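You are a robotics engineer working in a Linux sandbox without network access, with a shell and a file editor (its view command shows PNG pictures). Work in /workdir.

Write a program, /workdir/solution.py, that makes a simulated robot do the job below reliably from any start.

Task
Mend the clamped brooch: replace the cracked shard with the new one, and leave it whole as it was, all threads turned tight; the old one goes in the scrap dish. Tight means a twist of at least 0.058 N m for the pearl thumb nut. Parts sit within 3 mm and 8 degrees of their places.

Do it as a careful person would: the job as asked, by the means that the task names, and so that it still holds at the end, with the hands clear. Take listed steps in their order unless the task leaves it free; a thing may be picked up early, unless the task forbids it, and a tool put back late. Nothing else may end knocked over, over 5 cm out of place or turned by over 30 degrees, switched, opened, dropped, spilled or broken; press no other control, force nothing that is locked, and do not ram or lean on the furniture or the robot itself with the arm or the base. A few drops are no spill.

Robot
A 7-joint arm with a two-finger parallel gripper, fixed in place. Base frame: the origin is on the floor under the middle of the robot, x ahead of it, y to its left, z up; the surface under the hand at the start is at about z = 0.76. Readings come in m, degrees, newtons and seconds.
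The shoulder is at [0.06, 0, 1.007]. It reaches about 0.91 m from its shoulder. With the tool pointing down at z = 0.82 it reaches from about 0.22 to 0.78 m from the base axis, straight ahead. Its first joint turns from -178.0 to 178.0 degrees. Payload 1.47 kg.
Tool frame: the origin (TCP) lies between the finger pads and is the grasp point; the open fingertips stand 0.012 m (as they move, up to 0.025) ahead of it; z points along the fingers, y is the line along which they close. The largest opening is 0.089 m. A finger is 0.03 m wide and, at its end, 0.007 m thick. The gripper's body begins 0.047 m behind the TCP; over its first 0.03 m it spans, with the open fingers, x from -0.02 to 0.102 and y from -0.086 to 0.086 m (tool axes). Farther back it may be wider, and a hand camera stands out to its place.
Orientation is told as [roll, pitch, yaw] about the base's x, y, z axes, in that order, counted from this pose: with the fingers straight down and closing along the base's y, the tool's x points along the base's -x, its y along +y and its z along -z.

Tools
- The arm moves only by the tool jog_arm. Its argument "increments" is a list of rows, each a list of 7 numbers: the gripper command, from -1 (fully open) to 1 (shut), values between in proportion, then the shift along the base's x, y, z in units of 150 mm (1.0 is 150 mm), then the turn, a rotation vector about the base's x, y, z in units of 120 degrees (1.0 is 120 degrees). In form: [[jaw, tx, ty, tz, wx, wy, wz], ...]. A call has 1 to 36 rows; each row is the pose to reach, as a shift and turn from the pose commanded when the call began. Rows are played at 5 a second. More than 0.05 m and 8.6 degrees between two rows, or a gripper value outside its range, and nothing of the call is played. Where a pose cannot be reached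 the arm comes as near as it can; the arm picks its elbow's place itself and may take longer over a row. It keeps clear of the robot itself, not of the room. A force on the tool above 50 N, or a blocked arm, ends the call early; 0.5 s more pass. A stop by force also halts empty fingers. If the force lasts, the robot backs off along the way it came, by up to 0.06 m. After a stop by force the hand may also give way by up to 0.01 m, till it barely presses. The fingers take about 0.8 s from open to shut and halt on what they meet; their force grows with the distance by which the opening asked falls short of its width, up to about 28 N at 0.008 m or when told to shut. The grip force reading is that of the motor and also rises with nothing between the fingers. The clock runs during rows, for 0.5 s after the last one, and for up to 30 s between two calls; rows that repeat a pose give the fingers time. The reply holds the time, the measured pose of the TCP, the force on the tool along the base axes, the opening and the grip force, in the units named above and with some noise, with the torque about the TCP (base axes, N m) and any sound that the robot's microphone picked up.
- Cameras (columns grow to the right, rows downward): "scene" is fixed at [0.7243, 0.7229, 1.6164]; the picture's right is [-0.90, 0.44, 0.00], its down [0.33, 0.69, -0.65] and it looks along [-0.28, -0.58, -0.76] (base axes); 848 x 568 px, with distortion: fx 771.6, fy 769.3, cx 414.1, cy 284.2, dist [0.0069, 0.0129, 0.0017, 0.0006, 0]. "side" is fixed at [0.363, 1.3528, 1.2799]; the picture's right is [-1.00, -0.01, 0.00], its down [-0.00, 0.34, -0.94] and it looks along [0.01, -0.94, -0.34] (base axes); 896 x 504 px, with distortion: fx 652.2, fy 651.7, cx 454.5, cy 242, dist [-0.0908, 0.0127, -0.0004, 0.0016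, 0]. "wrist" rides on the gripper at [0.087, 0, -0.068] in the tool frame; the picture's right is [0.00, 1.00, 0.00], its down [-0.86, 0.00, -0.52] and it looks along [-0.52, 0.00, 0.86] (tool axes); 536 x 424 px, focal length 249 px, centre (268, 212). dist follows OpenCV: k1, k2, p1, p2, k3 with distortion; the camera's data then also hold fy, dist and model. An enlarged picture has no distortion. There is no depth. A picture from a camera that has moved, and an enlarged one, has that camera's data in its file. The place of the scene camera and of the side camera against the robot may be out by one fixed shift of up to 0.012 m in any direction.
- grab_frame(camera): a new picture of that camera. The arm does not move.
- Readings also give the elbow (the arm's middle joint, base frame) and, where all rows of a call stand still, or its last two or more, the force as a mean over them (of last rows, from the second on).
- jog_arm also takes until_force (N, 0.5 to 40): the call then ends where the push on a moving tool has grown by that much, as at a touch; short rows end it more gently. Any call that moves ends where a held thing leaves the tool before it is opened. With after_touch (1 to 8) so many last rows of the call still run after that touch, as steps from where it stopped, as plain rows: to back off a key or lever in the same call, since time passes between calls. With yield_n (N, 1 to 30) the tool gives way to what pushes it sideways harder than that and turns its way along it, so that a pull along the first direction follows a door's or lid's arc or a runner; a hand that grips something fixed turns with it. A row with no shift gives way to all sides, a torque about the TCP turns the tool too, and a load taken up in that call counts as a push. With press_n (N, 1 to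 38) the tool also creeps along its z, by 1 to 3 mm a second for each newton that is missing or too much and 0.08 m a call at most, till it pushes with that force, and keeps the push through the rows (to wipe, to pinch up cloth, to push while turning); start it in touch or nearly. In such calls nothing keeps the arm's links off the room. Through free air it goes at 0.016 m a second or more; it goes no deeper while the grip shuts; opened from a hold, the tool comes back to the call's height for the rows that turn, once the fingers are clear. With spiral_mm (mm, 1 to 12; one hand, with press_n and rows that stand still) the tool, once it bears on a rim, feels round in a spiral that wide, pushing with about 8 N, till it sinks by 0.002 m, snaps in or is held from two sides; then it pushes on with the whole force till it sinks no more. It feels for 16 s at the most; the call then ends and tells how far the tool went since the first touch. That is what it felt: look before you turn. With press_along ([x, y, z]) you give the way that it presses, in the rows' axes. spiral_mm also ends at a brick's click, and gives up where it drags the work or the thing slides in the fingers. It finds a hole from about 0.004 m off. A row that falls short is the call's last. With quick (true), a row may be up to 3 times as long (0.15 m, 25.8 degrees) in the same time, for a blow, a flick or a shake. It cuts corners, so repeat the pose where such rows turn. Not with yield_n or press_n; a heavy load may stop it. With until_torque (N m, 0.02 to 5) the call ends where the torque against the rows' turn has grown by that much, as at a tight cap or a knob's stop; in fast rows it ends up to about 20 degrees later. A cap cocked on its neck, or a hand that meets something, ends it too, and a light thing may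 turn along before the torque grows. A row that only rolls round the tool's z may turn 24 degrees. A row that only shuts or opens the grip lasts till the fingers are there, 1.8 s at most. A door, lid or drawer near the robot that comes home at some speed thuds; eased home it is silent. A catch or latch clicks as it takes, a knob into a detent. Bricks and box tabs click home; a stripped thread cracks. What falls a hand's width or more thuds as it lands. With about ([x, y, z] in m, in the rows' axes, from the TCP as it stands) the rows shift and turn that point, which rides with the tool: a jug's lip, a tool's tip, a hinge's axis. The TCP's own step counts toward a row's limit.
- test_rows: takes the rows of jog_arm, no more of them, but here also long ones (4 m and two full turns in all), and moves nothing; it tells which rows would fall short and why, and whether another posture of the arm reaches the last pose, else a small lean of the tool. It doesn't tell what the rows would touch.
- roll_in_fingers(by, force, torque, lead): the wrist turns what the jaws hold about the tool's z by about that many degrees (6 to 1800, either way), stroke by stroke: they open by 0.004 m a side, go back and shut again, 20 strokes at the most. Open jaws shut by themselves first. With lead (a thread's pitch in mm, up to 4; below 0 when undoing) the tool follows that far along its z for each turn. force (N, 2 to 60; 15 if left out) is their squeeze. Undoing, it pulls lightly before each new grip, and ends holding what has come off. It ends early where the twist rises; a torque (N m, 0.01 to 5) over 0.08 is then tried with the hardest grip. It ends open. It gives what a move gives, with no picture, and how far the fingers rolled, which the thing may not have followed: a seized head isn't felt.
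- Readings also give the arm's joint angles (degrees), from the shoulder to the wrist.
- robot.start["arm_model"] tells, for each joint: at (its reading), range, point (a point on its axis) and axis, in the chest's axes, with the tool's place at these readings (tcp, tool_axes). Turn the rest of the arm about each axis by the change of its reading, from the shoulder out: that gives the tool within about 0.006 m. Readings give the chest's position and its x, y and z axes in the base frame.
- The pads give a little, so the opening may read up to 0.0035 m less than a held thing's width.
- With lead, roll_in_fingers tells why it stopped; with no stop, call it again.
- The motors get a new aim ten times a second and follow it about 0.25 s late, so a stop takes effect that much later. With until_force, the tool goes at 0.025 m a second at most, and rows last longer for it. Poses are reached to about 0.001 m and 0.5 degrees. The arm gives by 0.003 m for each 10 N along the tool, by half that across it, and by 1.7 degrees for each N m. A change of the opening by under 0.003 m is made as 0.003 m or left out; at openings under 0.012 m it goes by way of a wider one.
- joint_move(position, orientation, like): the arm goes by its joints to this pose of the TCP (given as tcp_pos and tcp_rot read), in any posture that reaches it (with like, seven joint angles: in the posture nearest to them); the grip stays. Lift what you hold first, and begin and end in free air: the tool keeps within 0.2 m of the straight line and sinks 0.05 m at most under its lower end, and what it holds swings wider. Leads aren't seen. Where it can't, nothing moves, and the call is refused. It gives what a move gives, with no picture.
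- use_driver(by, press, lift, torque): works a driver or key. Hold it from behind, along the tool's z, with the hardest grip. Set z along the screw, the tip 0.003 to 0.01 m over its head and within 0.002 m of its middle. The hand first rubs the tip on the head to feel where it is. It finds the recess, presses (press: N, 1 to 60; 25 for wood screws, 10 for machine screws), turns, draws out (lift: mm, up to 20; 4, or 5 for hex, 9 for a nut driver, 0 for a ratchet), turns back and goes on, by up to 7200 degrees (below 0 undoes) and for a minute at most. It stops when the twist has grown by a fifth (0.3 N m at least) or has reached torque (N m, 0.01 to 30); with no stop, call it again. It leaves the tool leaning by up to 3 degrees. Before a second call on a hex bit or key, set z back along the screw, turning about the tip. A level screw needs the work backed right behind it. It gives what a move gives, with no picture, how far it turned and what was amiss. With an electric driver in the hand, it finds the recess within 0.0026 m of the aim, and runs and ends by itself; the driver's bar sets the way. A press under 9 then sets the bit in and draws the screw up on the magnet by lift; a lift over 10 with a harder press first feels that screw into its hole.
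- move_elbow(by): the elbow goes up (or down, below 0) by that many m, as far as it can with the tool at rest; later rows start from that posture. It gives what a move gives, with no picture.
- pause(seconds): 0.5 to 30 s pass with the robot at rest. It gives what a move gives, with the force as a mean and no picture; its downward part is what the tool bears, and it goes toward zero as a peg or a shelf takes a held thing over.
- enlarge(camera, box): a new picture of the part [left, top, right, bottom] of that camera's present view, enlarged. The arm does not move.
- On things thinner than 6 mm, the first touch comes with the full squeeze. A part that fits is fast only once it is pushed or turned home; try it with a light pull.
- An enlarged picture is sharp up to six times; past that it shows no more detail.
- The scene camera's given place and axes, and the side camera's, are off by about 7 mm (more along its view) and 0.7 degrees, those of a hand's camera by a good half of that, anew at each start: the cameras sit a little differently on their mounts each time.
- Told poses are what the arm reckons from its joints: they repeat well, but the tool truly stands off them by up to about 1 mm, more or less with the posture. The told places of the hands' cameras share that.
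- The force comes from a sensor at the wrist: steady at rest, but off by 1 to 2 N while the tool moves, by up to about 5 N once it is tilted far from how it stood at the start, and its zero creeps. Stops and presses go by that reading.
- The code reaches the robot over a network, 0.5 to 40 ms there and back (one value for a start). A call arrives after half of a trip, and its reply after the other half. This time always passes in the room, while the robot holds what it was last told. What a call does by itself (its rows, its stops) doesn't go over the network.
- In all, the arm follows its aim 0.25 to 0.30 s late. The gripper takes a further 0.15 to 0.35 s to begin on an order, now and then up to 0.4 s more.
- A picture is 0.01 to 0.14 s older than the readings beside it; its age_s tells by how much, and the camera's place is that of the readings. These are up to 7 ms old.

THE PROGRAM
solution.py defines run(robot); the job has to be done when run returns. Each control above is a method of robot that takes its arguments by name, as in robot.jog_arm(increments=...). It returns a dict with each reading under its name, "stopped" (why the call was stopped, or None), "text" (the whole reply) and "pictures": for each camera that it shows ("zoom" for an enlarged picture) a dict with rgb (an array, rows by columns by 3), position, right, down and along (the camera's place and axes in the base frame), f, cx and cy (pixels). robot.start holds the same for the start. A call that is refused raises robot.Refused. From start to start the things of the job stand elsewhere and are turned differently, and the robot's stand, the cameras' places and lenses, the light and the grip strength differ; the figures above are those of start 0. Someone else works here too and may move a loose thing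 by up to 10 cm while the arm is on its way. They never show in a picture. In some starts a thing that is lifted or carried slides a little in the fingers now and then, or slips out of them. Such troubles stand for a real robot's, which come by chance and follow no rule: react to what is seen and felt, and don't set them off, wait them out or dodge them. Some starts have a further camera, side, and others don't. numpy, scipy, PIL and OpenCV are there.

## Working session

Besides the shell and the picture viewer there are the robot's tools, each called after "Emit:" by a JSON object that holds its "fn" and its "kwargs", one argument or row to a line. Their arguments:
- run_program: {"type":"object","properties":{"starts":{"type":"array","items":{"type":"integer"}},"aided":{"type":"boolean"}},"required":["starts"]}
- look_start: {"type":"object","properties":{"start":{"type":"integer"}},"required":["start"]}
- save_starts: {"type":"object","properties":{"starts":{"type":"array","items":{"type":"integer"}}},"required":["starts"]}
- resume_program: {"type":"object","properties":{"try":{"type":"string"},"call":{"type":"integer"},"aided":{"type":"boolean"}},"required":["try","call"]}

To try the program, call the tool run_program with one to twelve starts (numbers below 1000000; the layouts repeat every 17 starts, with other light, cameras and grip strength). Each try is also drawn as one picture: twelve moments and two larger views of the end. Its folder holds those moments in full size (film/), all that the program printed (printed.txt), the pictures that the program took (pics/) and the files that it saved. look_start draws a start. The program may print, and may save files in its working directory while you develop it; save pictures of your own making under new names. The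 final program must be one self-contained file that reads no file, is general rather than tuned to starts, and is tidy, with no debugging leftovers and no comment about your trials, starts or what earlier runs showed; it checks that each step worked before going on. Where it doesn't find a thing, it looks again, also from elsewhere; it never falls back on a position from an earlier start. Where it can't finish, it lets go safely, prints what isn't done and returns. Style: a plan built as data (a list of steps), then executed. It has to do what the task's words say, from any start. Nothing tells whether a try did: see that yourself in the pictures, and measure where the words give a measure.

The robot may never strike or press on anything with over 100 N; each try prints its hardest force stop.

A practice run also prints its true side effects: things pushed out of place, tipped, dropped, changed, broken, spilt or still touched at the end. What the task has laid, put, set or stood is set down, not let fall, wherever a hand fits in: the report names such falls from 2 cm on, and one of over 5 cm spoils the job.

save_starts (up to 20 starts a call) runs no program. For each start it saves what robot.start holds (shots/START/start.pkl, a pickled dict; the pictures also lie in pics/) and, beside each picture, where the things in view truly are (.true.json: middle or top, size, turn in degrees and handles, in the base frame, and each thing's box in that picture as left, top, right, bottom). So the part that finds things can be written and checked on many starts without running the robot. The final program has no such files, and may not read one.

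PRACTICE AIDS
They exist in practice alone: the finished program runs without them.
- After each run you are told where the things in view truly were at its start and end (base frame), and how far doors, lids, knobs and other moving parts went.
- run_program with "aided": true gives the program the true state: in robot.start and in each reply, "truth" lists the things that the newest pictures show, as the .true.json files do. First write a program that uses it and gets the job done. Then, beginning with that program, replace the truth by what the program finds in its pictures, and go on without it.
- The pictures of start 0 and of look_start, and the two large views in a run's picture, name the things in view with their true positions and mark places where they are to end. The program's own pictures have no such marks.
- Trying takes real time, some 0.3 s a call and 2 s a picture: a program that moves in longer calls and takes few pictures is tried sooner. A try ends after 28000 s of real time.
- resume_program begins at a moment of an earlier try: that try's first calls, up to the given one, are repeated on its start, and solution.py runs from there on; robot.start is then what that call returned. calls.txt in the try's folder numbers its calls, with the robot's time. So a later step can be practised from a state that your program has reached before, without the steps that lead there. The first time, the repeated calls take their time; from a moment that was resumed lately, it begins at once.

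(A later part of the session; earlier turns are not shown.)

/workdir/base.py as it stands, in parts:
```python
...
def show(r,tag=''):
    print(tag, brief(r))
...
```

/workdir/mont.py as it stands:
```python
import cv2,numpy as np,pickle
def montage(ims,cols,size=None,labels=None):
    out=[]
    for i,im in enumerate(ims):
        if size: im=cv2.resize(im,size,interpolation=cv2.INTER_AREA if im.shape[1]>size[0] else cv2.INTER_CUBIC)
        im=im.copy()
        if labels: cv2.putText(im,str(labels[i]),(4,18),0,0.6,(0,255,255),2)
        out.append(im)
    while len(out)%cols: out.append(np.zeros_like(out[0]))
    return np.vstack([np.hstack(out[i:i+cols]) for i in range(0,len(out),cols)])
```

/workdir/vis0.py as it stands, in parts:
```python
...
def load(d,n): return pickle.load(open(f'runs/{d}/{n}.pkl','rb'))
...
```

Emit:
{"fn": "run_program", "kwargs": {
  "starts": [19,20,22,23,26,27,29,31,32,33,35,41],
  "aided": true
}}

```text
start 19: the program ran to its end; ended at 64 s after 57 calls; force stops 0; side effects: none; picture: runs/022_start19/film.png
truly, at the start (base frame, m): new shard middle [0.297, 0.444, 0.774], turned -93.0 degrees; jewelled spoon middle [0.45, 0.485, 0.798], turned -90.0 degrees; leaf spray middle [0.45, 0.513, 0.806], turned -90.0 degrees; pearl thumb nut middle [0.45, 0.533, 0.811], turned -90.0 degrees; pearl thumb nut middle [0.45, 0.493, 0.811], turned -90.0 degrees; cracked shard middle [0.45, 0.513, 0.793], turned -90.0 degrees; scrap dish top [0.378, 0.608, 0.764], turned -40.0 degrees; shard rest middle [0.297, 0.444, 0.765], turned -97.0 degrees
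truly, at the end (base frame, m): new shard middle [0.4, 0.233, 0.763], turned -90.0 degrees; jewelled spoon middle [0.45, 0.485, 0.798], turned -90.0 degrees; leaf spray middle [0.45, 0.513, 0.806], turned -90.0 degrees; pearl thumb nut middle [0.45, 0.533, 0.811], turned -90.0 degrees; pearl thumb nut middle [0.45, 0.493, 0.811], turned -90.0 degrees; cracked shard middle [0.45, 0.513, 0.793], turned -90.0 degrees; scrap dish top [0.378, 0.608, 0.764], turned -40.0 degrees; wood blank middle [0.55, 0.25, 0.763], turned -87.0 degrees; wood blank middle [0.55, 0.36, 0.763], turned -94.0 degrees; shard rest middle [0.297, 0.444, 0.765], turned -97.0 degrees; sponge middle [0.65, 0.27, 0.776]; cement box flap middle [0.72, 0.096, 0.771], turned to -0.0 degrees (shut 0.0, open 150.0); glue brush middle [0.735, 0.33, 0.765], turned -82.0 degrees; scrap dish middle [0.378, 0.608, 0.768], turned -40.0 degrees; cement box middle [0.767, 0.073, 0.783], turned -27.0 degrees; polishing cloth middle [0.61, 0.59, 0.761], its own corners [[0.532, 0.653, 0.761], [0.546, 0.515, 0.761], [0.684, 0.531, 0.761], [0.668, 0.668, 0.761]], 96% lying open
truly, parts that move: cement box flap turns from 0 (shut) to 150 (open) degrees: -0 at the start, -0 to -0 on the way, -0 at the end

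start 20: the program ran to its end; ended at 62 s after 58 calls; force stops 0; side effects: none; picture: runs/022_start20/film.png
truly, at the start (base frame, m): new shard middle [0.283, 0.329, 0.774], turned -94.0 degrees; jewelled spoon middle [0.4, 0.435, 0.798], turned -90.0 degrees; leaf spray middle [0.4, 0.463, 0.806], turned -90.0 degrees; pearl thumb nut middle [0.4, 0.483, 0.811], turned -90.0 degrees; pearl thumb nut middle [0.4, 0.443, 0.811], turned -90.0 degrees; cracked shard middle [0.4, 0.463, 0.793], turned -90.0 degrees; scrap dish top [0.286, 0.557, 0.764], turned -104.0 degrees; shard rest middle [0.283, 0.329, 0.765], turned -98.0 degrees; wood blank middle [0.5, 0.31, 0.763], turned -94.0 degrees; scrap dish middle [0.286, 0.557, 0.768], turned -104.0 degrees; wood blank middle [0.5, 0.2, 0.763], turned -87.0 degrees; polishing cloth middle [0.56, 0.54, 0.761], its own corners [[0.482, 0.603, 0.761], [0.496, 0.465, 0.761], [0.634, 0.481, 0.761], [0.618, 0.618, 0.761]], 96% lying open; sponge middle [0.6, 0.22, 0.776]
truly, at the end (base frame, m): new shard middle [0.35, 0.183, 0.763], turned -90.0 degrees; jewelled spoon middle [0.4, 0.435, 0.798], turned -90.0 degrees; leaf spray middle [0.4, 0.463, 0.806], turned -90.0 degrees; pearl thumb nut middle [0.4, 0.483, 0.811], turned -90.0 degrees; pearl thumb nut middle [0.4, 0.443, 0.811], turned -90.0 degrees; cracked shard middle [0.4, 0.463, 0.793], turned -90.0 degrees; scrap dish top [0.286, 0.557, 0.764], turned -104.0 degrees; wood blank middle [0.5, 0.2, 0.763], turned -87.0 degrees; shard rest middle [0.283, 0.329, 0.765], turned -98.0 degrees; wood blank middle [0.5, 0.31, 0.763], turned -94.0 degrees; sponge middle [0.6, 0.22, 0.776]; cement box flap middle [0.67, 0.046,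 0.771], turned to -0.0 degrees (shut 0.0, open 150.0); glue brush middle [0.685, 0.28, 0.765], turned -82.0 degrees; scrap dish middle [0.286, 0.557, 0.768], turned -104.0 degrees; cement box middle [0.717, 0.022, 0.783], turned -27.0 degrees; polishing cloth middle [0.56, 0.54, 0.761], its own corners [[0.482, 0.603, 0.761], [0.496, 0.465, 0.761], [0.634, 0.481, 0.761], [0.618, 0.618, 0.761]], 96% lying open
truly, parts that move: cement box flap turns from 0 (shut) to 150 (open) degrees: -0 at the start, -0 to -0 on the way, -0 at the end

start 22: the program ran to its end; ended at 62 s after 57 calls; force stops 0; side effects: none; picture: runs/022_start22/film.png
truly, at the start (base frame, m): new shard middle [0.432, 0.389, 0.774], turned -83.0 degrees; jewelled spoon middle [0.55, 0.385, 0.798], turned -90.0 degrees; leaf spray middle [0.55, 0.413, 0.806], turned -90.0 degrees; pearl thumb nut middle [0.55, 0.433, 0.811], turned -90.0 degrees; pearl thumb nut middle [0.55, 0.393, 0.811], turned -90.0 degrees; cracked shard middle [0.55, 0.413, 0.793], turned -90.0 degrees; scrap dish top [0.461, 0.537, 0.764], turned -8.0 degrees; wood blank middle [0.65, 0.15, 0.763], turned -87.0 degrees; shard rest middle [0.432, 0.389, 0.765], turned -87.0 degrees; wood blank middle [0.65, 0.26, 0.763], turned -94.0 degrees; sponge middle [0.75, 0.17, 0.776]
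truly, at the end (base frame, m): new shard middle [0.5, 0.133, 0.763], turned -90.0 degrees; jewelled spoon middle [0.55, 0.385, 0.798], turned -90.0 degrees; leaf spray middle [0.55, 0.413, 0.806], turned -90.0 degrees; pearl thumb nut middle [0.55, 0.433, 0.811], turned -90.0 degrees; pearl thumb nut middle [0.55, 0.393, 0.811], turned -90.0 degrees; cracked shard middle [0.55, 0.413, 0.793], turned -90.0 degrees; scrap dish top [0.461, 0.537, 0.764], turned -8.0 degrees; wood blank middle [0.65, 0.15, 0.763], turned -87.0 degrees; wood blank middle [0.65, 0.26, 0.763], turned -94.0 degrees; sponge middle [0.75, 0.17, 0.776]; shard rest middle [0.432, 0.389, 0.765], turned -87.0 degrees; cement box flap middle [0.82, -0.004, 0.771], turned to -0.0 degrees (shut 0.0, open 150.0); glue brush middle [0.835, 0.23, 0.765], turned -82.0 degrees; cement box middle [0.867, -0.028, 0.783], turned -27.0 degrees; scrap dish middle [0.461, 0.537, 0.768], turned -8.0 degrees; polishing cloth middle [0.71, 0.49, 0.761], its own corners [[0.632, 0.553, 0.761], [0.646, 0.415, 0.761], [0.784, 0.431, 0.761], [0.768, 0.568, 0.761]], 96% lying open
truly, parts that move: cement box flap turns from 0 (shut) to 150 (open) degrees: -0 at the start, -0 to -0 on the way, -0 at the end

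start 23: the program ran to its end; ended at 60 s after 57 calls; force stops 0; side effects: none; picture: runs/022_start23/film.png
truly, at the start (base frame, m): new shard middle [0.336, 0.413, 0.774], turned -87.0 degrees; jewelled spoon middle [0.45, 0.435, 0.798], turned -90.0 degrees; leaf spray middle [0.45, 0.463, 0.806], turned -90.0 degrees; pearl thumb nut middle [0.45, 0.483, 0.811], turned -90.0 degrees; pearl thumb nut middle [0.45, 0.443, 0.811], turned -90.0 degrees; cracked shard middle [0.45, 0.463, 0.793], turned -90.0 degrees; scrap dish top [0.323, 0.573, 0.764], turned -85.0 degrees; shard rest middle [0.336, 0.413, 0.765], turned -91.0 degrees; scrap dish middle [0.323, 0.573, 0.768], turned -85.0 degrees; wood blank middle [0.55, 0.31, 0.763], turned -94.0 degrees
truly, at the end (base frame, m): new shard middle [0.4, 0.183, 0.763], turned -90.0 degrees; jewelled spoon middle [0.45, 0.435, 0.798], turned -90.0 degrees; leaf spray middle [0.45, 0.463, 0.806], turned -90.0 degrees; pearl thumb nut middle [0.45, 0.483, 0.811], turned -90.0 degrees; pearl thumb nut middle [0.45, 0.443, 0.811], turned -90.0 degrees; cracked shard middle [0.45, 0.463, 0.793], turned -90.0 degrees; scrap dish top [0.323, 0.573, 0.764], turned -85.0 degrees; wood blank middle [0.55, 0.2, 0.763], turned -87.0 degrees; wood blank middle [0.55, 0.31, 0.763], turned -94.0 degrees; shard rest middle [0.336, 0.413, 0.765], turned -91.0 degrees; sponge middle [0.65, 0.22, 0.776]; cement box flap middle [0.72, 0.046, 0.771], turned to -0.0 degrees (shut 0.0, open 150.0); glue brush middle [0.735, 0.28, 0.765], turned -82.0 degrees; scrap dish middle [0.323, 0.573, 0.768], turned -85.0 degrees; cement box middle [0.767, 0.022, 0.783], turned -27.0 degrees; polishing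 cloth middle [0.61, 0.54, 0.761], its own corners [[0.532, 0.603, 0.761], [0.546, 0.465, 0.761], [0.684, 0.481, 0.761], [0.668, 0.618, 0.761]], 96% lying open
truly, parts that move: cement box flap turns from 0 (shut) to 150 (open) degrees: -0 at the start, -0 to -0 on the way, -0 at the end

start 26: the program ran to its end; ended at 51 s after 50 calls; force stops 0; side effects: none; picture: runs/022_start26/film.png
truly, at the start (base frame, m): new shard middle [0.37, 0.419, 0.774], turned -70.0 degrees; jewelled spoon middle [0.5, 0.485, 0.798], turned -90.0 degrees; leaf spray middle [0.5, 0.513, 0.806], turned -90.0 degrees; pearl thumb nut middle [0.5, 0.533, 0.811], turned -90.0 degrees; pearl thumb nut middle [0.5, 0.493, 0.811], turned -90.0 degrees; cracked shard middle [0.5, 0.513, 0.793], turned -90.0 degrees; scrap dish top [0.368, 0.617, 0.764], turned -91.0 degrees
truly, at the end (base frame, m): new shard middle [0.467, 0.188, 0.763], turned -93.0 degrees; jewelled spoon middle [0.5, 0.485, 0.798], turned -90.0 degrees; leaf spray middle [0.5, 0.513, 0.806], turned -90.0 degrees; pearl thumb nut middle [0.5, 0.533, 0.811], turned -90.0 degrees; pearl thumb nut middle [0.5, 0.493, 0.811], turned -90.0 degrees; cracked shard middle [0.5, 0.513, 0.793], turned -90.0 degrees; scrap dish top [0.368, 0.617, 0.764], turned -91.0 degrees; wood blank middle [0.6, 0.25, 0.763], turned -87.0 degrees; wood blank middle [0.6, 0.36, 0.763], turned -94.0 degrees; shard rest middle [0.37, 0.42, 0.765], turned -74.0 degrees; sponge middle [0.7, 0.27, 0.776]; cement box flap middle [0.77, 0.096, 0.771], turned to -0.0 degrees (shut 0.0, open 150.0); glue brush middle [0.785, 0.33, 0.765], turned -82.0 degrees; scrap dish middle [0.368, 0.617, 0.768],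 turned -91.0 degrees; cement box middle [0.817, 0.072, 0.783], turned -27.0 degrees; polishing cloth middle [0.66, 0.59, 0.761], its own corners [[0.582, 0.653, 0.761], [0.596, 0.515, 0.761], [0.734, 0.531, 0.761], [0.718, 0.668, 0.761]], 96% lying open
truly, parts that move: cement box flap turns from 0 (shut) to 150 (open) degrees: -0 at the start, -0 to -0 on the way, -0 at the end
SLIP new 48.1 stopped in row 2: the held thing left the tool; the commanded pose is now the measured one

start 27: the program ran to its end; ended at 66 s after 59 calls; force stops 0; side effects: none; picture: runs/022_start27/film.png
truly, at the start (base frame, m): new shard middle [0.293, 0.34, 0.774], turned -97.0 degrees; jewelled spoon middle [0.4, 0.385, 0.798], turned -90.0 degrees; leaf spray middle [0.4, 0.413, 0.806], turned -90.0 degrees; pearl thumb nut middle [0.4, 0.433, 0.811], turned -90.0 degrees; pearl thumb nut middle [0.4, 0.393, 0.811], turned -90.0 degrees; cracked shard middle [0.4, 0.413, 0.793], turned -90.0 degrees; scrap dish top [0.314, 0.51, 0.764], turned -89.0 degrees; wood blank middle [0.5, 0.15, 0.763], turned -87.0 degrees; wood blank middle [0.5, 0.26, 0.763], turned -94.0 degrees; sponge middle [0.6, 0.17, 0.776]; shard rest middle [0.293, 0.34, 0.765], turned -101.0 degrees; glue brush middle [0.685, 0.23, 0.765], turned -82.0 degrees; cement box flap middle [0.67, -0.004, 0.771], turned to -0.0 degrees (shut 0.0, open 150.0); polishing cloth middle [0.56, 0.49, 0.761], its own corners [[0.482, 0.553, 0.761], [0.496, 0.415, 0.761], [0.634, 0.431, 0.761], [0.618, 0.568, 0.761]], 96% lying open; scrap dish middle [0.314, 0.51, 0.768], turned -89.0 degrees; cement box middle [0.717, -0.028, 0.783], turned -27.0 degrees
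truly, at the end (base frame, m): new shard middle [0.35, 0.133, 0.763], turned -90.0 degrees; jewelled spoon middle [0.4, 0.385, 0.798], turned -90.0 degrees; leaf spray middle [0.4, 0.413, 0.806], turned -90.0 degrees; pearl thumb nut middle [0.4, 0.433, 0.811], turned -90.0 degrees; pearl thumb nut middle [0.4, 0.393, 0.811], turned -90.0 degrees; cracked shard middle [0.4, 0.413, 0.793], turned -90.0 degrees; scrap dish top [0.314, 0.51, 0.764], turned -89.0 degrees; wood blank middle [0.5, 0.15, 0.763], turned -87.0 degrees; wood blank middle [0.5, 0.26, 0.763], turned -94.0 degrees; shard rest middle [0.293, 0.34, 0.765], turned -101.0 degrees; sponge middle [0.6, 0.17, 0.776]; cement box flap middle [0.67, -0.004, 0.771], turned to -0.0 degrees (shut 0.0, open 150.0); glue brush middle [0.685, 0.23, 0.765], turned -82.0 degrees; scrap dish middle [0.314, 0.51, 0.768], turned -89.0 degrees; cement box middle [0.717, -0.028, 0.783], turned -27.0 degrees; polishing cloth middle [0.56, 0.49, 0.761], its own corners [[0.482, 0.553, 0.761], [0.496, 0.415, 0.761], [0.634, 0.431, 0.761], [0.618, 0.568, 0.761]], 96% lying open
truly, parts that move: cement box flap turns from 0 (shut) to 150 (open) degrees: -0 at the start, -0 to -0 on the way, -0 at the end

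start 29: the program ran to its end; ended at 59 s after 57 calls; force stops 0; side effects: none; picture: runs/022_start29/film.png
truly, at the start (base frame, m): new shard middle [0.328, 0.431, 0.774], turned -101.0 degrees; jewelled spoon middle [0.45, 0.435, 0.798], turned -90.0 degrees; leaf spray middle [0.45, 0.463, 0.806], turned -90.0 degrees; pearl thumb nut middle [0.45, 0.483, 0.811], turned -90.0 degrees; pearl thumb nut middle [0.45, 0.443, 0.811], turned -90.0 degrees; cracked shard middle [0.45, 0.463, 0.793], turned -90.0 degrees; scrap dish top [0.319, 0.558, 0.764], turned -76.0 degrees; wood blank middle [0.55, 0.2, 0.763], turned -87.0 degrees; wood blank middle [0.55, 0.31, 0.763], turned -94.0 degrees
truly, at the end (base frame, m): new shard middle [0.4, 0.182, 0.763], turned -90.0 degrees; jewelled spoon middle [0.45, 0.435, 0.798], turned -90.0 degrees; leaf spray middle [0.45, 0.463, 0.806], turned -90.0 degrees; pearl thumb nut middle [0.45, 0.483, 0.811], turned -90.0 degrees; pearl thumb nut middle [0.45, 0.443, 0.811], turned -90.0 degrees; cracked shard middle [0.45, 0.463, 0.793], turned -90.0 degrees; scrap dish top [0.319, 0.558, 0.764], turned -76.0 degrees; wood blank middle [0.55, 0.2, 0.763], turned -87.0 degrees; wood blank middle [0.55, 0.31, 0.763], turned -94.0 degrees; sponge middle [0.65, 0.22, 0.776]; shard rest middle [0.328, 0.431, 0.765], turned -105.0 degrees; cement box flap middle [0.72, 0.046, 0.771], turned to -0.0 degrees (shut 0.0, open 150.0); glue brush middle [0.735, 0.28, 0.765], turned -82.0 degrees; scrap dish middle [0.319, 0.558, 0.768], turned -76.0 degrees; cement box middle [0.767, 0.022, 0.783], turned -27.0 degrees; polishing cloth middle [0.61, 0.54, 0.761], its own corners [[0.532, 0.603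, 0.761], [0.546, 0.465, 0.761], [0.684, 0.481, 0.761], [0.668, 0.618, 0.761]], 96% lying open
truly, parts that move: cement box flap turns from 0 (shut) to 150 (open) degrees: -0 at the start, -0 to -0 on the way, -0 at the end

start 31: the program ran to its end; ended at 58 s after 55 calls; force stops 0; side effects: none; picture: runs/022_start31/film.png
truly, at the start (base frame, m): new shard middle [0.287, 0.445, 0.774], turned -70.0 degrees; jewelled spoon middle [0.4, 0.485, 0.798], turned -90.0 degrees; leaf spray middle [0.4, 0.513, 0.806], turned -90.0 degrees; pearl thumb nut middle [0.4, 0.533, 0.811], turned -90.0 degrees; pearl thumb nut middle [0.4, 0.493, 0.811], turned -90.0 degrees; cracked shard middle [0.4, 0.513, 0.793], turned -90.0 degrees; scrap dish top [0.304, 0.605, 0.764], turned -81.0 degrees; shard rest middle [0.287, 0.445, 0.765], turned -74.0 degrees; scrap dish middle [0.304, 0.605, 0.768], turned -81.0 degrees
truly, at the end (base frame, m): new shard middle [0.35, 0.233, 0.763], turned -91.0 degrees; jewelled spoon middle [0.4, 0.485, 0.798], turned -90.0 degrees; leaf spray middle [0.4, 0.513, 0.806], turned -90.0 degrees; pearl thumb nut middle [0.4, 0.533, 0.811], turned -90.0 degrees; pearl thumb nut middle [0.4, 0.493, 0.811], turned -90.0 degrees; cracked shard middle [0.4, 0.513, 0.793], turned -90.0 degrees; scrap dish top [0.304, 0.605, 0.764], turned -81.0 degrees; wood blank middle [0.5, 0.25, 0.763], turned -87.0 degrees; wood blank middle [0.5, 0.36, 0.763], turned -94.0 degrees; shard rest middle [0.287, 0.445, 0.765], turned -74.0 degrees; sponge middle [0.6, 0.27, 0.776]; cement box flap middle [0.67, 0.096, 0.771], turned to -0.0 degrees (shut 0.0, open 150.0); glue brush middle [0.685, 0.33, 0.765],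 turned -82.0 degrees; scrap dish middle [0.304, 0.605, 0.768], turned -81.0 degrees; cement box middle [0.717, 0.073, 0.783], turned -27.0 degrees; polishing cloth middle [0.56, 0.59, 0.761], its own corners [[0.482, 0.653, 0.761], [0.496, 0.515, 0.761], [0.634, 0.531, 0.761], [0.618, 0.668, 0.761]], 96% lying open
truly, parts that move: cement box flap turns from 0 (shut) to 150 (open) degrees: -0 at the start, -0 to -0 on the way, -0 at the end

start 32: the program ran to its end; ended at 61 s after 59 calls; force stops 0; side effects: none; picture: runs/022_start32/film.png
truly, at the start (base frame, m): new shard middle [0.414, 0.315, 0.774], turned -105.0 degrees; jewelled spoon middle [0.5, 0.385, 0.798], turned -90.0 degrees; leaf spray middle [0.5, 0.413, 0.806], turned -90.0 degrees; pearl thumb nut middle [0.5, 0.433, 0.811], turned -90.0 degrees; pearl thumb nut middle [0.5, 0.393, 0.811], turned -90.0 degrees; cracked shard middle [0.5, 0.413, 0.793], turned -90.0 degrees; scrap dish top [0.402, 0.509, 0.764], turned -82.0 degrees; shard rest middle [0.414, 0.315, 0.765], turned -109.0 degrees; scrap dish middle [0.402, 0.509, 0.768], turned -82.0 degrees
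truly, at the end (base frame, m): new shard middle [0.45, 0.132, 0.763], turned -91.0 degrees; jewelled spoon middle [0.5, 0.385, 0.798], turned -90.0 degrees; leaf spray middle [0.5, 0.413, 0.806], turned -90.0 degrees; pearl thumb nut middle [0.5, 0.433, 0.811], turned -90.0 degrees; pearl thumb nut middle [0.5, 0.393, 0.811], turned -90.0 degrees; cracked shard middle [0.5, 0.413, 0.793], turned -90.0 degrees; scrap dish top [0.402, 0.509, 0.764], turned -82.0 degrees; wood blank middle [0.6, 0.15, 0.763], turned -87.0 degrees; shard rest middle [0.414, 0.315, 0.765], turned -109.0 degrees; wood blank middle [0.6, 0.26, 0.763], turned -94.0 degrees; sponge middle [0.7, 0.17, 0.776]; cement box flap middle [0.77, -0.004, 0.771], turned to -0.0 degrees (shut 0.0, open 150.0); glue brush middle [0.785, 0.23, 0.765], turned -82.0 degrees; scrap dish middle [0.402, 0.509, 0.768], turned -82.0 degrees; cement box middle [0.817, -0.028, 0.783], turned -27.0 degrees; polishing cloth middle [0.66, 0.49, 0.761], its own corners [[0.582, 0.553, 0.761], [0.596, 0.415, 0.761], [0.734, 0.431, 0.761], [0.718, 0.568, 0.761]], 96% lying open
truly, parts that move: cement box flap turns from 0 (shut) to 150 (open) degrees: -0 at the start, -0 to -0 on the way, -0 at the end

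start 33: the program ran to its end; ended at 68 s after 61 calls; force stops 0; side effects: none; picture: runs/022_start33/film.png
truly, at the start (base frame, m): new shard middle [0.296, 0.478, 0.774], turned -83.0 degrees; jewelled spoon middle [0.4, 0.485, 0.798], turned -90.0 degrees; leaf spray middle [0.4, 0.513, 0.806], turned -90.0 degrees; pearl thumb nut middle [0.4, 0.533, 0.811], turned -90.0 degrees; pearl thumb nut middle [0.4, 0.493, 0.811], turned -90.0 degrees; cracked shard middle [0.4, 0.513, 0.793], turned -90.0 degrees; scrap dish top [0.309, 0.619, 0.764], turned -90.0 degrees; wood blank middle [0.5, 0.25, 0.763], turned -87.0 degrees; wood blank middle [0.5, 0.36, 0.763], turned -94.0 degrees; sponge middle [0.6, 0.27, 0.776]; glue brush middle [0.685, 0.33, 0.765], turned -82.0 degrees; cement box flap middle [0.67, 0.096, 0.771], turned to -0.0 degrees (shut 0.0, open 150.0); shard rest middle [0.296, 0.478, 0.765], turned -87.0 degrees; cement box middle [0.717, 0.072, 0.783], turned -27.0 degrees
truly, at the end (base frame, m): new shard middle [0.35, 0.233, 0.763], turned -90.0 degrees; jewelled spoon middle [0.4, 0.485, 0.798], turned -90.0 degrees; leaf spray middle [0.4, 0.513, 0.806], turned -90.0 degrees; pearl thumb nut middle [0.4, 0.533, 0.811], turned -90.0 degrees; pearl thumb nut middle [0.4, 0.493, 0.811], turned -90.0 degrees; cracked shard middle [0.4, 0.513, 0.793], turned -90.0 degrees; scrap dish top [0.309, 0.619, 0.764], turned -90.0 degrees; wood blank middle [0.5, 0.25, 0.763], turned -87.0 degrees; wood blank middle [0.5, 0.36, 0.763], turned -94.0 degrees; sponge middle [0.6, 0.27, 0.776]; shard rest middle [0.296, 0.478, 0.765], turned -87.0 degrees; cement box flap middle [0.67, 0.096, 0.771], turned to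 -0.0 degrees (shut 0.0, open 150.0); glue brush middle [0.685, 0.33, 0.765], turned -82.0 degrees; scrap dish middle [0.309, 0.619, 0.768], turned -90.0 degrees; cement box middle [0.717, 0.072, 0.783], turned -27.0 degrees; polishing cloth middle [0.56, 0.59, 0.761], its own corners [[0.482, 0.653, 0.761], [0.496, 0.515, 0.761], [0.634, 0.531, 0.761], [0.618, 0.668, 0.761]], 96% lying open
truly, parts that move: cement box flap turns from 0 (shut) to 150 (open) degrees: -0 at the start, -0 to -0 on the way, -0 at the end

start 35: the program ran to its end; ended at 65 s after 61 calls; force stops 0; side effects: none; picture: runs/022_start35/film.png
truly, at the start (base frame, m): new shard middle [0.4, 0.498, 0.774], turned -71.0 degrees; jewelled spoon middle [0.5, 0.485, 0.798], turned -90.0 degrees; leaf spray middle [0.5, 0.513, 0.806], turned -90.0 degrees; pearl thumb nut middle [0.5, 0.533, 0.811], turned -90.0 degrees; pearl thumb nut middle [0.5, 0.493, 0.811], turned -90.0 degrees; cracked shard middle [0.5, 0.513, 0.793], turned -90.0 degrees; scrap dish top [0.375, 0.616, 0.764], turned -97.0 degrees; shard rest middle [0.4, 0.498, 0.765], turned -75.0 degrees; scrap dish middle [0.375, 0.616, 0.768], turned -97.0 degrees
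truly, at the end (base frame, m): new shard middle [0.45, 0.233, 0.763], turned -90.0 degrees; jewelled spoon middle [0.5, 0.485, 0.798], turned -90.0 degrees; leaf spray middle [0.5, 0.513, 0.806], turned -90.0 degrees; pearl thumb nut middle [0.5, 0.533, 0.811], turned -90.0 degrees; pearl thumb nut middle [0.5, 0.493, 0.811], turned -90.0 degrees; cracked shard middle [0.5, 0.513, 0.793], turned -90.0 degrees; scrap dish top [0.375, 0.616, 0.764], turned -97.0 degrees; wood blank middle [0.6, 0.25, 0.763], turned -87.0 degrees; wood blank middle [0.6, 0.36, 0.763], turned -94.0 degrees; sponge middle [0.7, 0.27, 0.776]; shard rest middle [0.4, 0.498, 0.765], turned -76.0 degrees; cement box flap middle [0.77, 0.096, 0.771], turned to -0.0 degrees (shut 0.0, open 150.0); glue brush middle [0.785, 0.33, 0.765], turned -82.0 degrees; scrap dish middle [0.375, 0.616, 0.768], turned -97.0 degrees; cement box middle [0.817, 0.072, 0.783], turned -27.0 degrees; polishing cloth middle [0.66, 0.59, 0.761], its own corners [[0.582, 0.653, 0.761], [0.596, 0.515, 0.761], [0.734, 0.531, 0.761], [0.718, 0.668, 0.761]], 96% lying open
truly, parts that move: cement box flap turns from 0 (shut) to 150 (open) degrees: -0 at the start, -0 to -0 on the way, -0 at the end

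start 41: the program ran to its end; ended at 68 s after 60 calls; force stops 0; side effects: none; picture: runs/022_start41/film.png
truly, at the start (base frame, m): new shard middle [0.361, 0.491, 0.774], turned -92.0 degrees; jewelled spoon middle [0.45, 0.485, 0.798], turned -90.0 degrees; leaf spray middle [0.45, 0.513, 0.806], turned -90.0 degrees; pearl thumb nut middle [0.45, 0.533, 0.811], turned -90.0 degrees; pearl thumb nut middle [0.45, 0.493, 0.811], turned -90.0 degrees; cracked shard middle [0.45, 0.513, 0.793], turned -90.0 degrees; scrap dish top [0.334, 0.621, 0.764], turned -91.0 degrees; wood blank middle [0.55, 0.25, 0.763], turned -87.0 degrees; wood blank middle [0.55, 0.36, 0.763], turned -94.0 degrees; sponge middle [0.65, 0.27, 0.776]; cement box flap middle [0.72, 0.096, 0.771], turned to -0.0 degrees (shut 0.0, open 150.0); shard rest middle [0.361, 0.491, 0.765], turned -96.0 degrees; glue brush middle [0.735, 0.33, 0.765], turned -82.0 degrees
truly, at the end (base frame, m): new shard middle [0.4, 0.232, 0.763], turned -91.0 degrees; jewelled spoon middle [0.45, 0.485, 0.798], turned -90.0 degrees; leaf spray middle [0.45, 0.513, 0.806], turned -90.0 degrees; pearl thumb nut middle [0.45, 0.533, 0.811], turned -90.0 degrees; pearl thumb nut middle [0.45, 0.493, 0.811], turned -90.0 degrees; cracked shard middle [0.45, 0.513, 0.793], turned -90.0 degrees; scrap dish top [0.334, 0.621, 0.764], turned -91.0 degrees; wood blank middle [0.55, 0.25, 0.763], turned -87.0 degrees; wood blank middle [0.55, 0.36, 0.763], turned -94.0 degrees; sponge middle [0.65, 0.27, 0.776]; shard rest middle [0.361, 0.491, 0.765], turned -96.0 degrees; glue brush middle [0.735, 0.33, 0.765], turned -82.0 degrees; cement box flap middle [0.72, 0.096, 0.771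], turned to -0.0 degrees (shut 0.0, open 150.0); scrap dish middle [0.334, 0.621, 0.768], turned -91.0 degrees; cement box middle [0.767, 0.073, 0.783], turned -27.0 degrees; polishing cloth middle [0.61, 0.59, 0.761], its own corners [[0.532, 0.653, 0.761], [0.546, 0.515, 0.761], [0.684, 0.531, 0.761], [0.668, 0.668, 0.761]], 96% lying open
truly, parts that move: cement box flap turns from 0 (shut) to 150 (open) degrees: -0 at the start, -0 to -0 on the way, -0 at the end
```

```bash
cd /workdir
cut -c1-170 runs/022_start26/log.txt | tail -22; grep -h INHAND runs/022_start*/log.txt | awk '{$1="";$2="";print}' | tr -d '[]' | awk '{m=0;for(i=1;i<=3;i++){v=$i<0?-$i:$i; if(v>m)m=v}; r=0;for(i=4;i<=6;i++){v=$i<0?-$i:$i; if(v>r)r=v}; if(m>1.3||r>1.6)print}'; grep -h GRIP runs/022_start*/log.txt | awk '{print $4}' | tr '\n' ' '
```

```text
   jog 33.7 10 e [-0.1 -0.1  0. ] [-0.3  0.   0. ] F [0.0, 0.2, 0.3] w 0.0595 0.1 
LOOK 10 dish [('new shard', [0.451, 0.233, 0.763], -90.0, 0), ('jewelled ', [0.5, 0.485, 0.798], -90.0, 0), ('leaf spra', [0.5, 0.513, 0.806], -90.0, 0), ('pearl thu', [0
   jog 36.3 10 e [-0.1 -0.1  0.2] [ 0.1 -0.   0.1] F [-0.1, 0.3, -0.2] w 0.0595 0.1 
   jog 37.0 1 e [-0.3  0.4  0. ] [-0.1  0.1  0.1] F [0.1, -0.1, -0.1] w 0.0595 0.2 
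   jog 38.3 1 e [-0.3  0.2  0. ] [-0.1  0.1  0.1] F [-0.3, 0.2, 0.3] w 0.0747 0.0 
LOOK 11 pre_new [('new shard', [0.451, 0.233, 0.763], -90.0, 0), ('jewelled ', [0.5, 0.485, 0.798], -90.0, 0), ('leaf spra', [0.5, 0.513, 0.806], -90.0, 0), ('pearl thu',
   jog 39.5 1 e [-0.3  0.2  0. ] [-0.1  0.1  0.1] F [-0.3, 0.2, 0.1] w 0.0595 0.0 
   jog 40.2 1 e [-0.4  0.7  0.6] [-0.2  0.1 -0. ] F [-0.1, 0.1, 0.0] w 0.0595 0.1 
   jog 41.1 2 e [0.3 0.3 0. ] [-0.2  0.1 -0. ] F [0.2, 0.0, 0.1] w 0.0595 0.1 
   jog 42.1 2 e [0.2 0.2 0.5] [-0.2  0.1 -0. ] F [0.0, 0.0, -0.3] w 0.0595 0.0 
   jog 44.9 13 e [ 0.1 -0.1  0. ] [-0.2  0.1 -0. ] F [-0.3, 0.2, 0.9] w 0.0595 0.1 stopped in row 12: the force on the tool changed by as much as was asked; the commanded
early touch 0.0035066666666666475
   jog 45.7 1 e [ 0.  -0.3 -0.1] [-0.2  0.1 -0. ] F [0.1, 0.0, 0.0] w 0.0595 0.1 
   jog 47.2 1 e [1.1 0.3 2.3] [-0.  -0.1  0. ] F [0.4, 0.6, 3.9] w 0.0 21.9 
GRIP new 0.0 21.9 [0.4, 0.6, 3.9]
LOOK 12 grip_new [('new shard', [0.467, 0.188, 0.763], -93.0, 0), ('jewelled ', [0.5, 0.485, 0.798], -90.0, 0), ('leaf spra', [0.5, 0.513, 0.806], -90.0, 0), ('pearl thu'
INHAND new [-45.3 -14.8  -6.8] [ 0.1  0.  -3. ]
   jog 48.1 9 e [0. 0. 0.] [0. 0. 0.] F [0.0, -0.1, -0.2] w 0.0 20.6 stopped in row 2: the held thing left the tool; the commanded pose is now the measured one
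LOOK 13 slip [('new shard', [0.467, 0.188, 0.763], -93.0, 0), ('jewelled ', [0.5, 0.485, 0.798], -90.0, 0), ('leaf spra', [0.5, 0.513, 0.806], -90.0, 0), ('pearl thu', [0
   jog 49.0 2 e [-0.1  0.1 -0.2] [ 0.1 -0.1 -0. ] F [0.0, 0.3, 0.2] w 0.0 20.7 
   jog 50.7 1 e [ 0.2  0.3 -0.1] [-0.  -0.1  0. ] F [0.0, 0.1, -0.1] w 0.0887 0.1 
LOOK 14 slip2 [('new shard', [0.467, 0.188, 0.763], -93.0, 0), ('jewelled ', [0.5, 0.485, 0.798], -90.0, 0), ('leaf spra', [0.5, 0.513, 0.806], -90.0, 0), ('pearl thu', [
   1.1 -0.4 1.1  0. -0.2 -2.1
   0.3 -0.5 0.2  0. -0.1 -2.1
  0.8 0.5 0.7  0.1 -0.1 -2.1
   0.5 -1.4 0.1 -0.1 -0.1 0.2
  -45.3 -14.8 -6.8  0.1 0. -3. 
24.0 23.3 27.6 28.1 27.9 27.5 27.8 27.9 27.6 21.9 27.5 28.0 27.7 27.4 27.8 27.6 27.2 27.8 27.9 28.1 27.6 28.1 28.4 27.5 
```

```bash
cd /workdir
ls runs/020_start0/*.pkl | xargs -n1 basename | tr '\n' ' '; cat > show.py <<'EOF'
import sys,glob,pickle,cv2
from mont import montage
# show.py cols w  pattern...
cols=int(sys.argv[1]); w=int(sys.argv[2]); F=[f for p in sys.argv[3:] for f in sorted(glob.glob(p))]
cv2.imwrite('v/a.png',montage([pickle.load(open(f,'rb'))['rgb'][...,::-1] for f in F],cols,(w,w*424//536),[f.split('start')[1][:-4] for f in F]))
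EOF
python3 show.py 4 480 'runs/020*/*pre_nutA*' 'runs/020*/*grip_nutA*' 'runs/020*/*lift_nutB*' | head
```

```text
001_over.pkl 002_over2.pkl 003_cal0.pkl 004_cal1.pkl 005_cal2.pkl 006_cal3.pkl 007_cal4.pkl 008_lift_nutA.pkl 009_down_nutA.pkl 010_put_nutA.pkl 011_lift_nutB.pkl 012_down_nutB.pkl 013_put_nutB.pkl 014_pre_spray.pkl 015_grip_spray.pkl 016_lift_spray.pkl 017_down_spray.pkl 018_put_spray.pkl 019_pre_spoon.pkl 020_grip_spoon.pkl 021_lift_spoon.pkl 022_down_spoon.pkl 023_put_spoon.pkl 024_dish.pkl 025_pre_old.pkl 026_grip_old.pkl 027_lift_old.pkl 028_dish_held.pkl 029_down_old.pkl 030_put_old.pkl 031_bare.pkl 032_pre_new.pkl 033_grip_new.pkl 034_lift_new.pkl 035_hover_new.pkl 036_on_new.pkl 037_pre_spoon.pkl 038_grip_spoon.pkl 039_lift_spoon.pkl 040_hover_spoon.pkl 041_on_spoon.pkl 042_pre_spray.pkl 043_grip_spray.pkl 044_lift_spray.pkl 045_hover_spray.pkl 046_on_spray.pkl 047_pre_nutB.pkl 048_grip_nutB.pkl 049_lift_nutB.pkl 050_hover_nutB.pkl 051_on_nutB.pkl 052_pre_nutA.pkl 053_grip_nutA.pkl 054_lift_nutA.pkl 055_hover_nutA.pkl 056_on_nutA.pkl 057_end.pkl 
```

View /workdir/v/a.png

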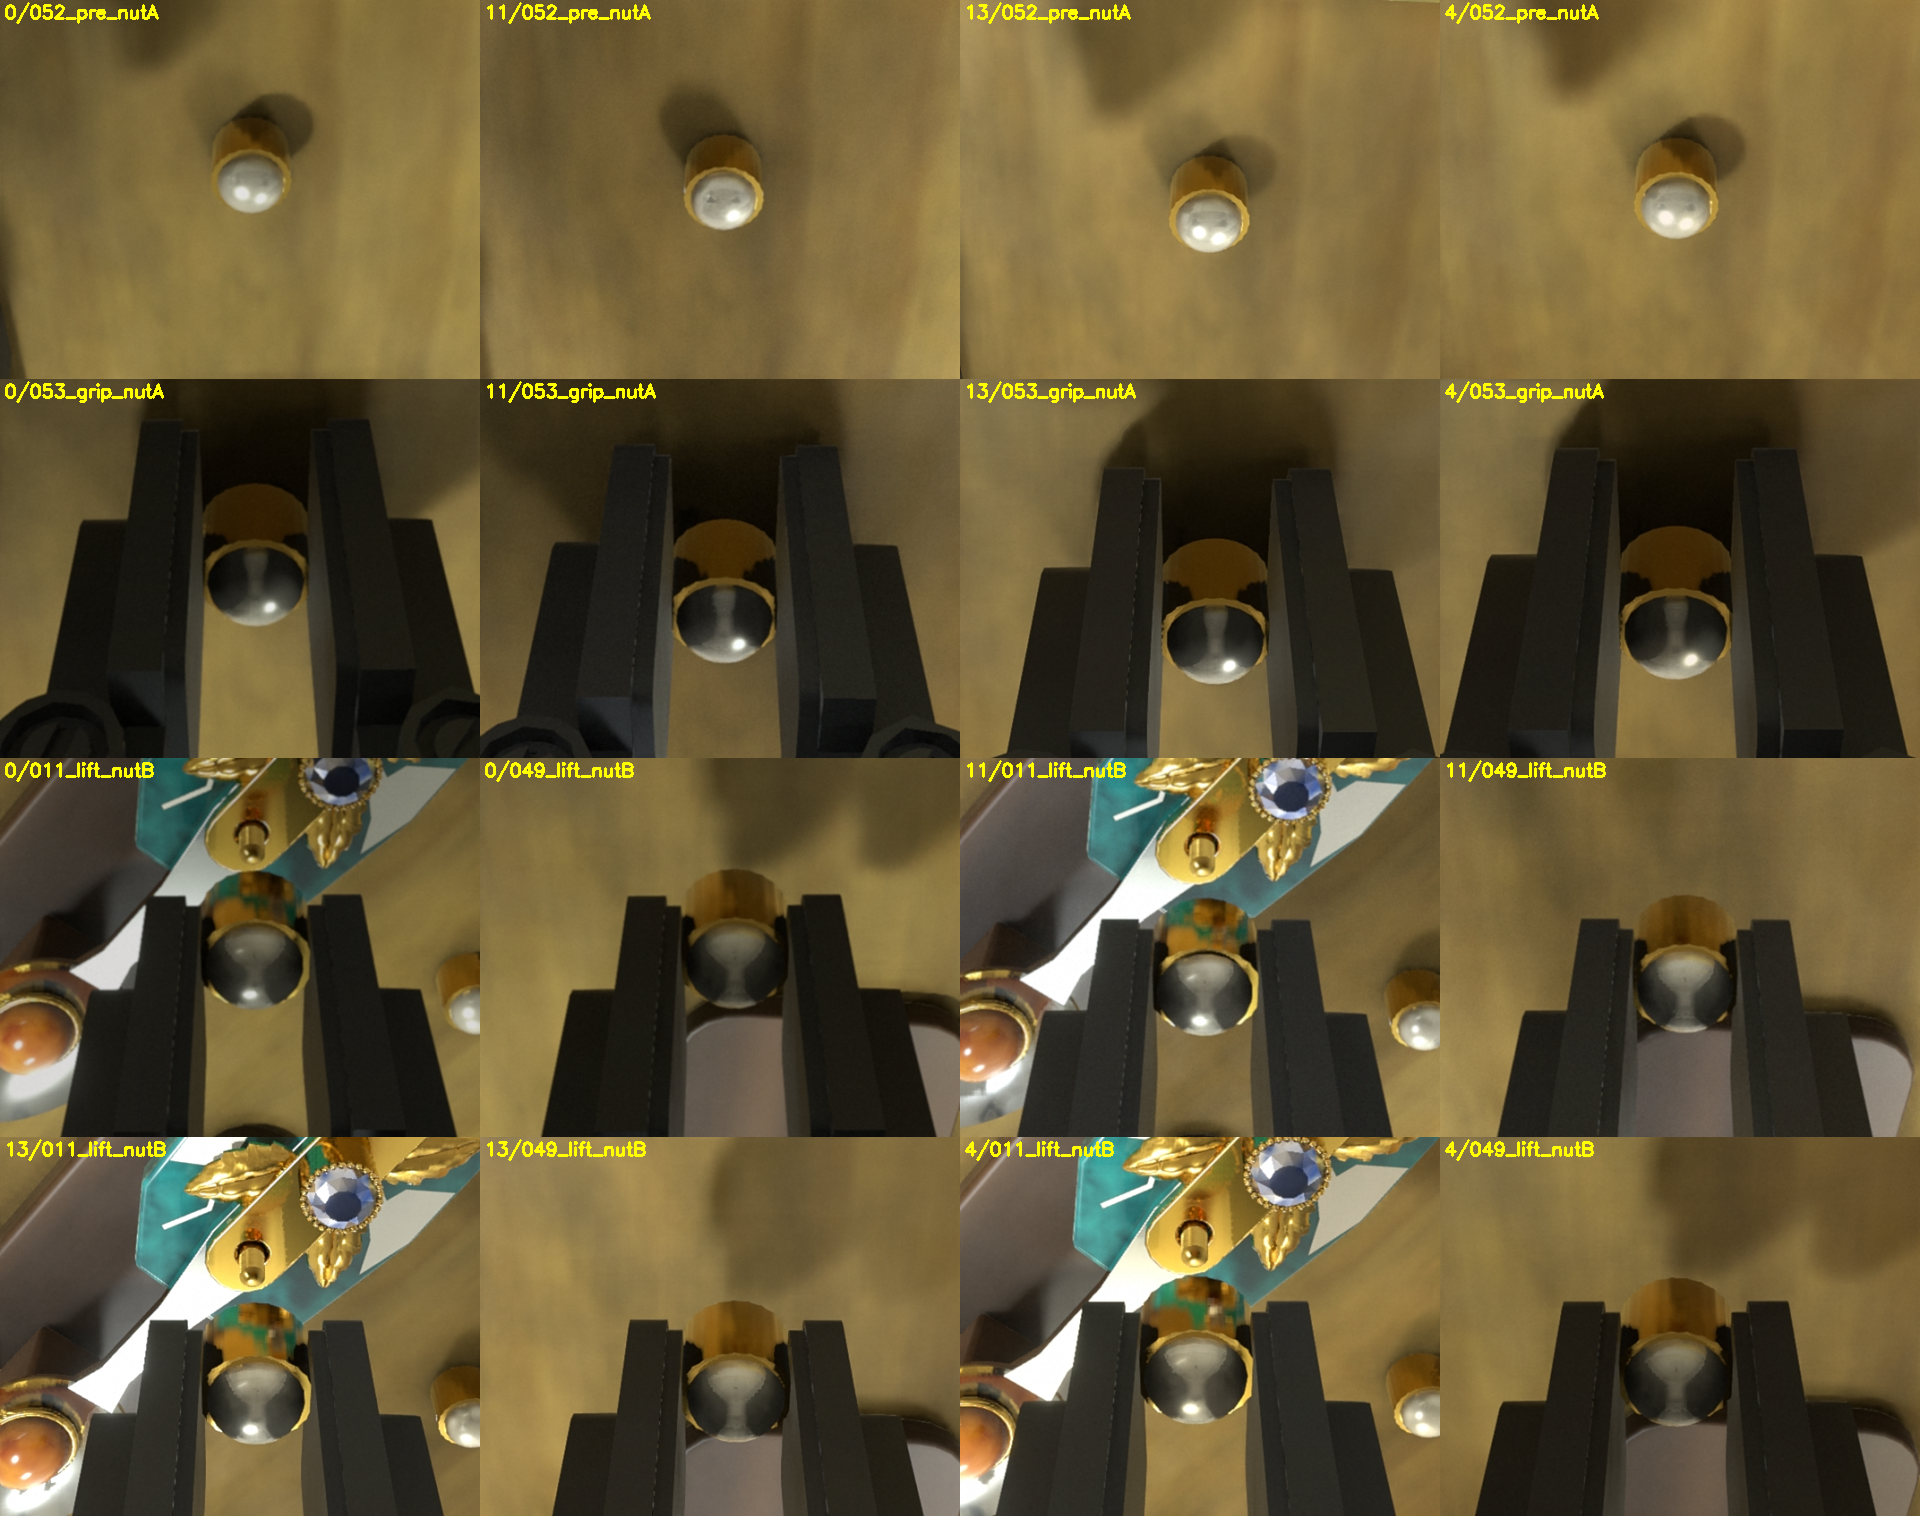

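```bash
cd /workdir && python3 show.py 4 480 'runs/020*/042*' 'runs/020*/044*' 'runs/020*/037*' 'runs/020*/039*'
```

```text
(no output)
```

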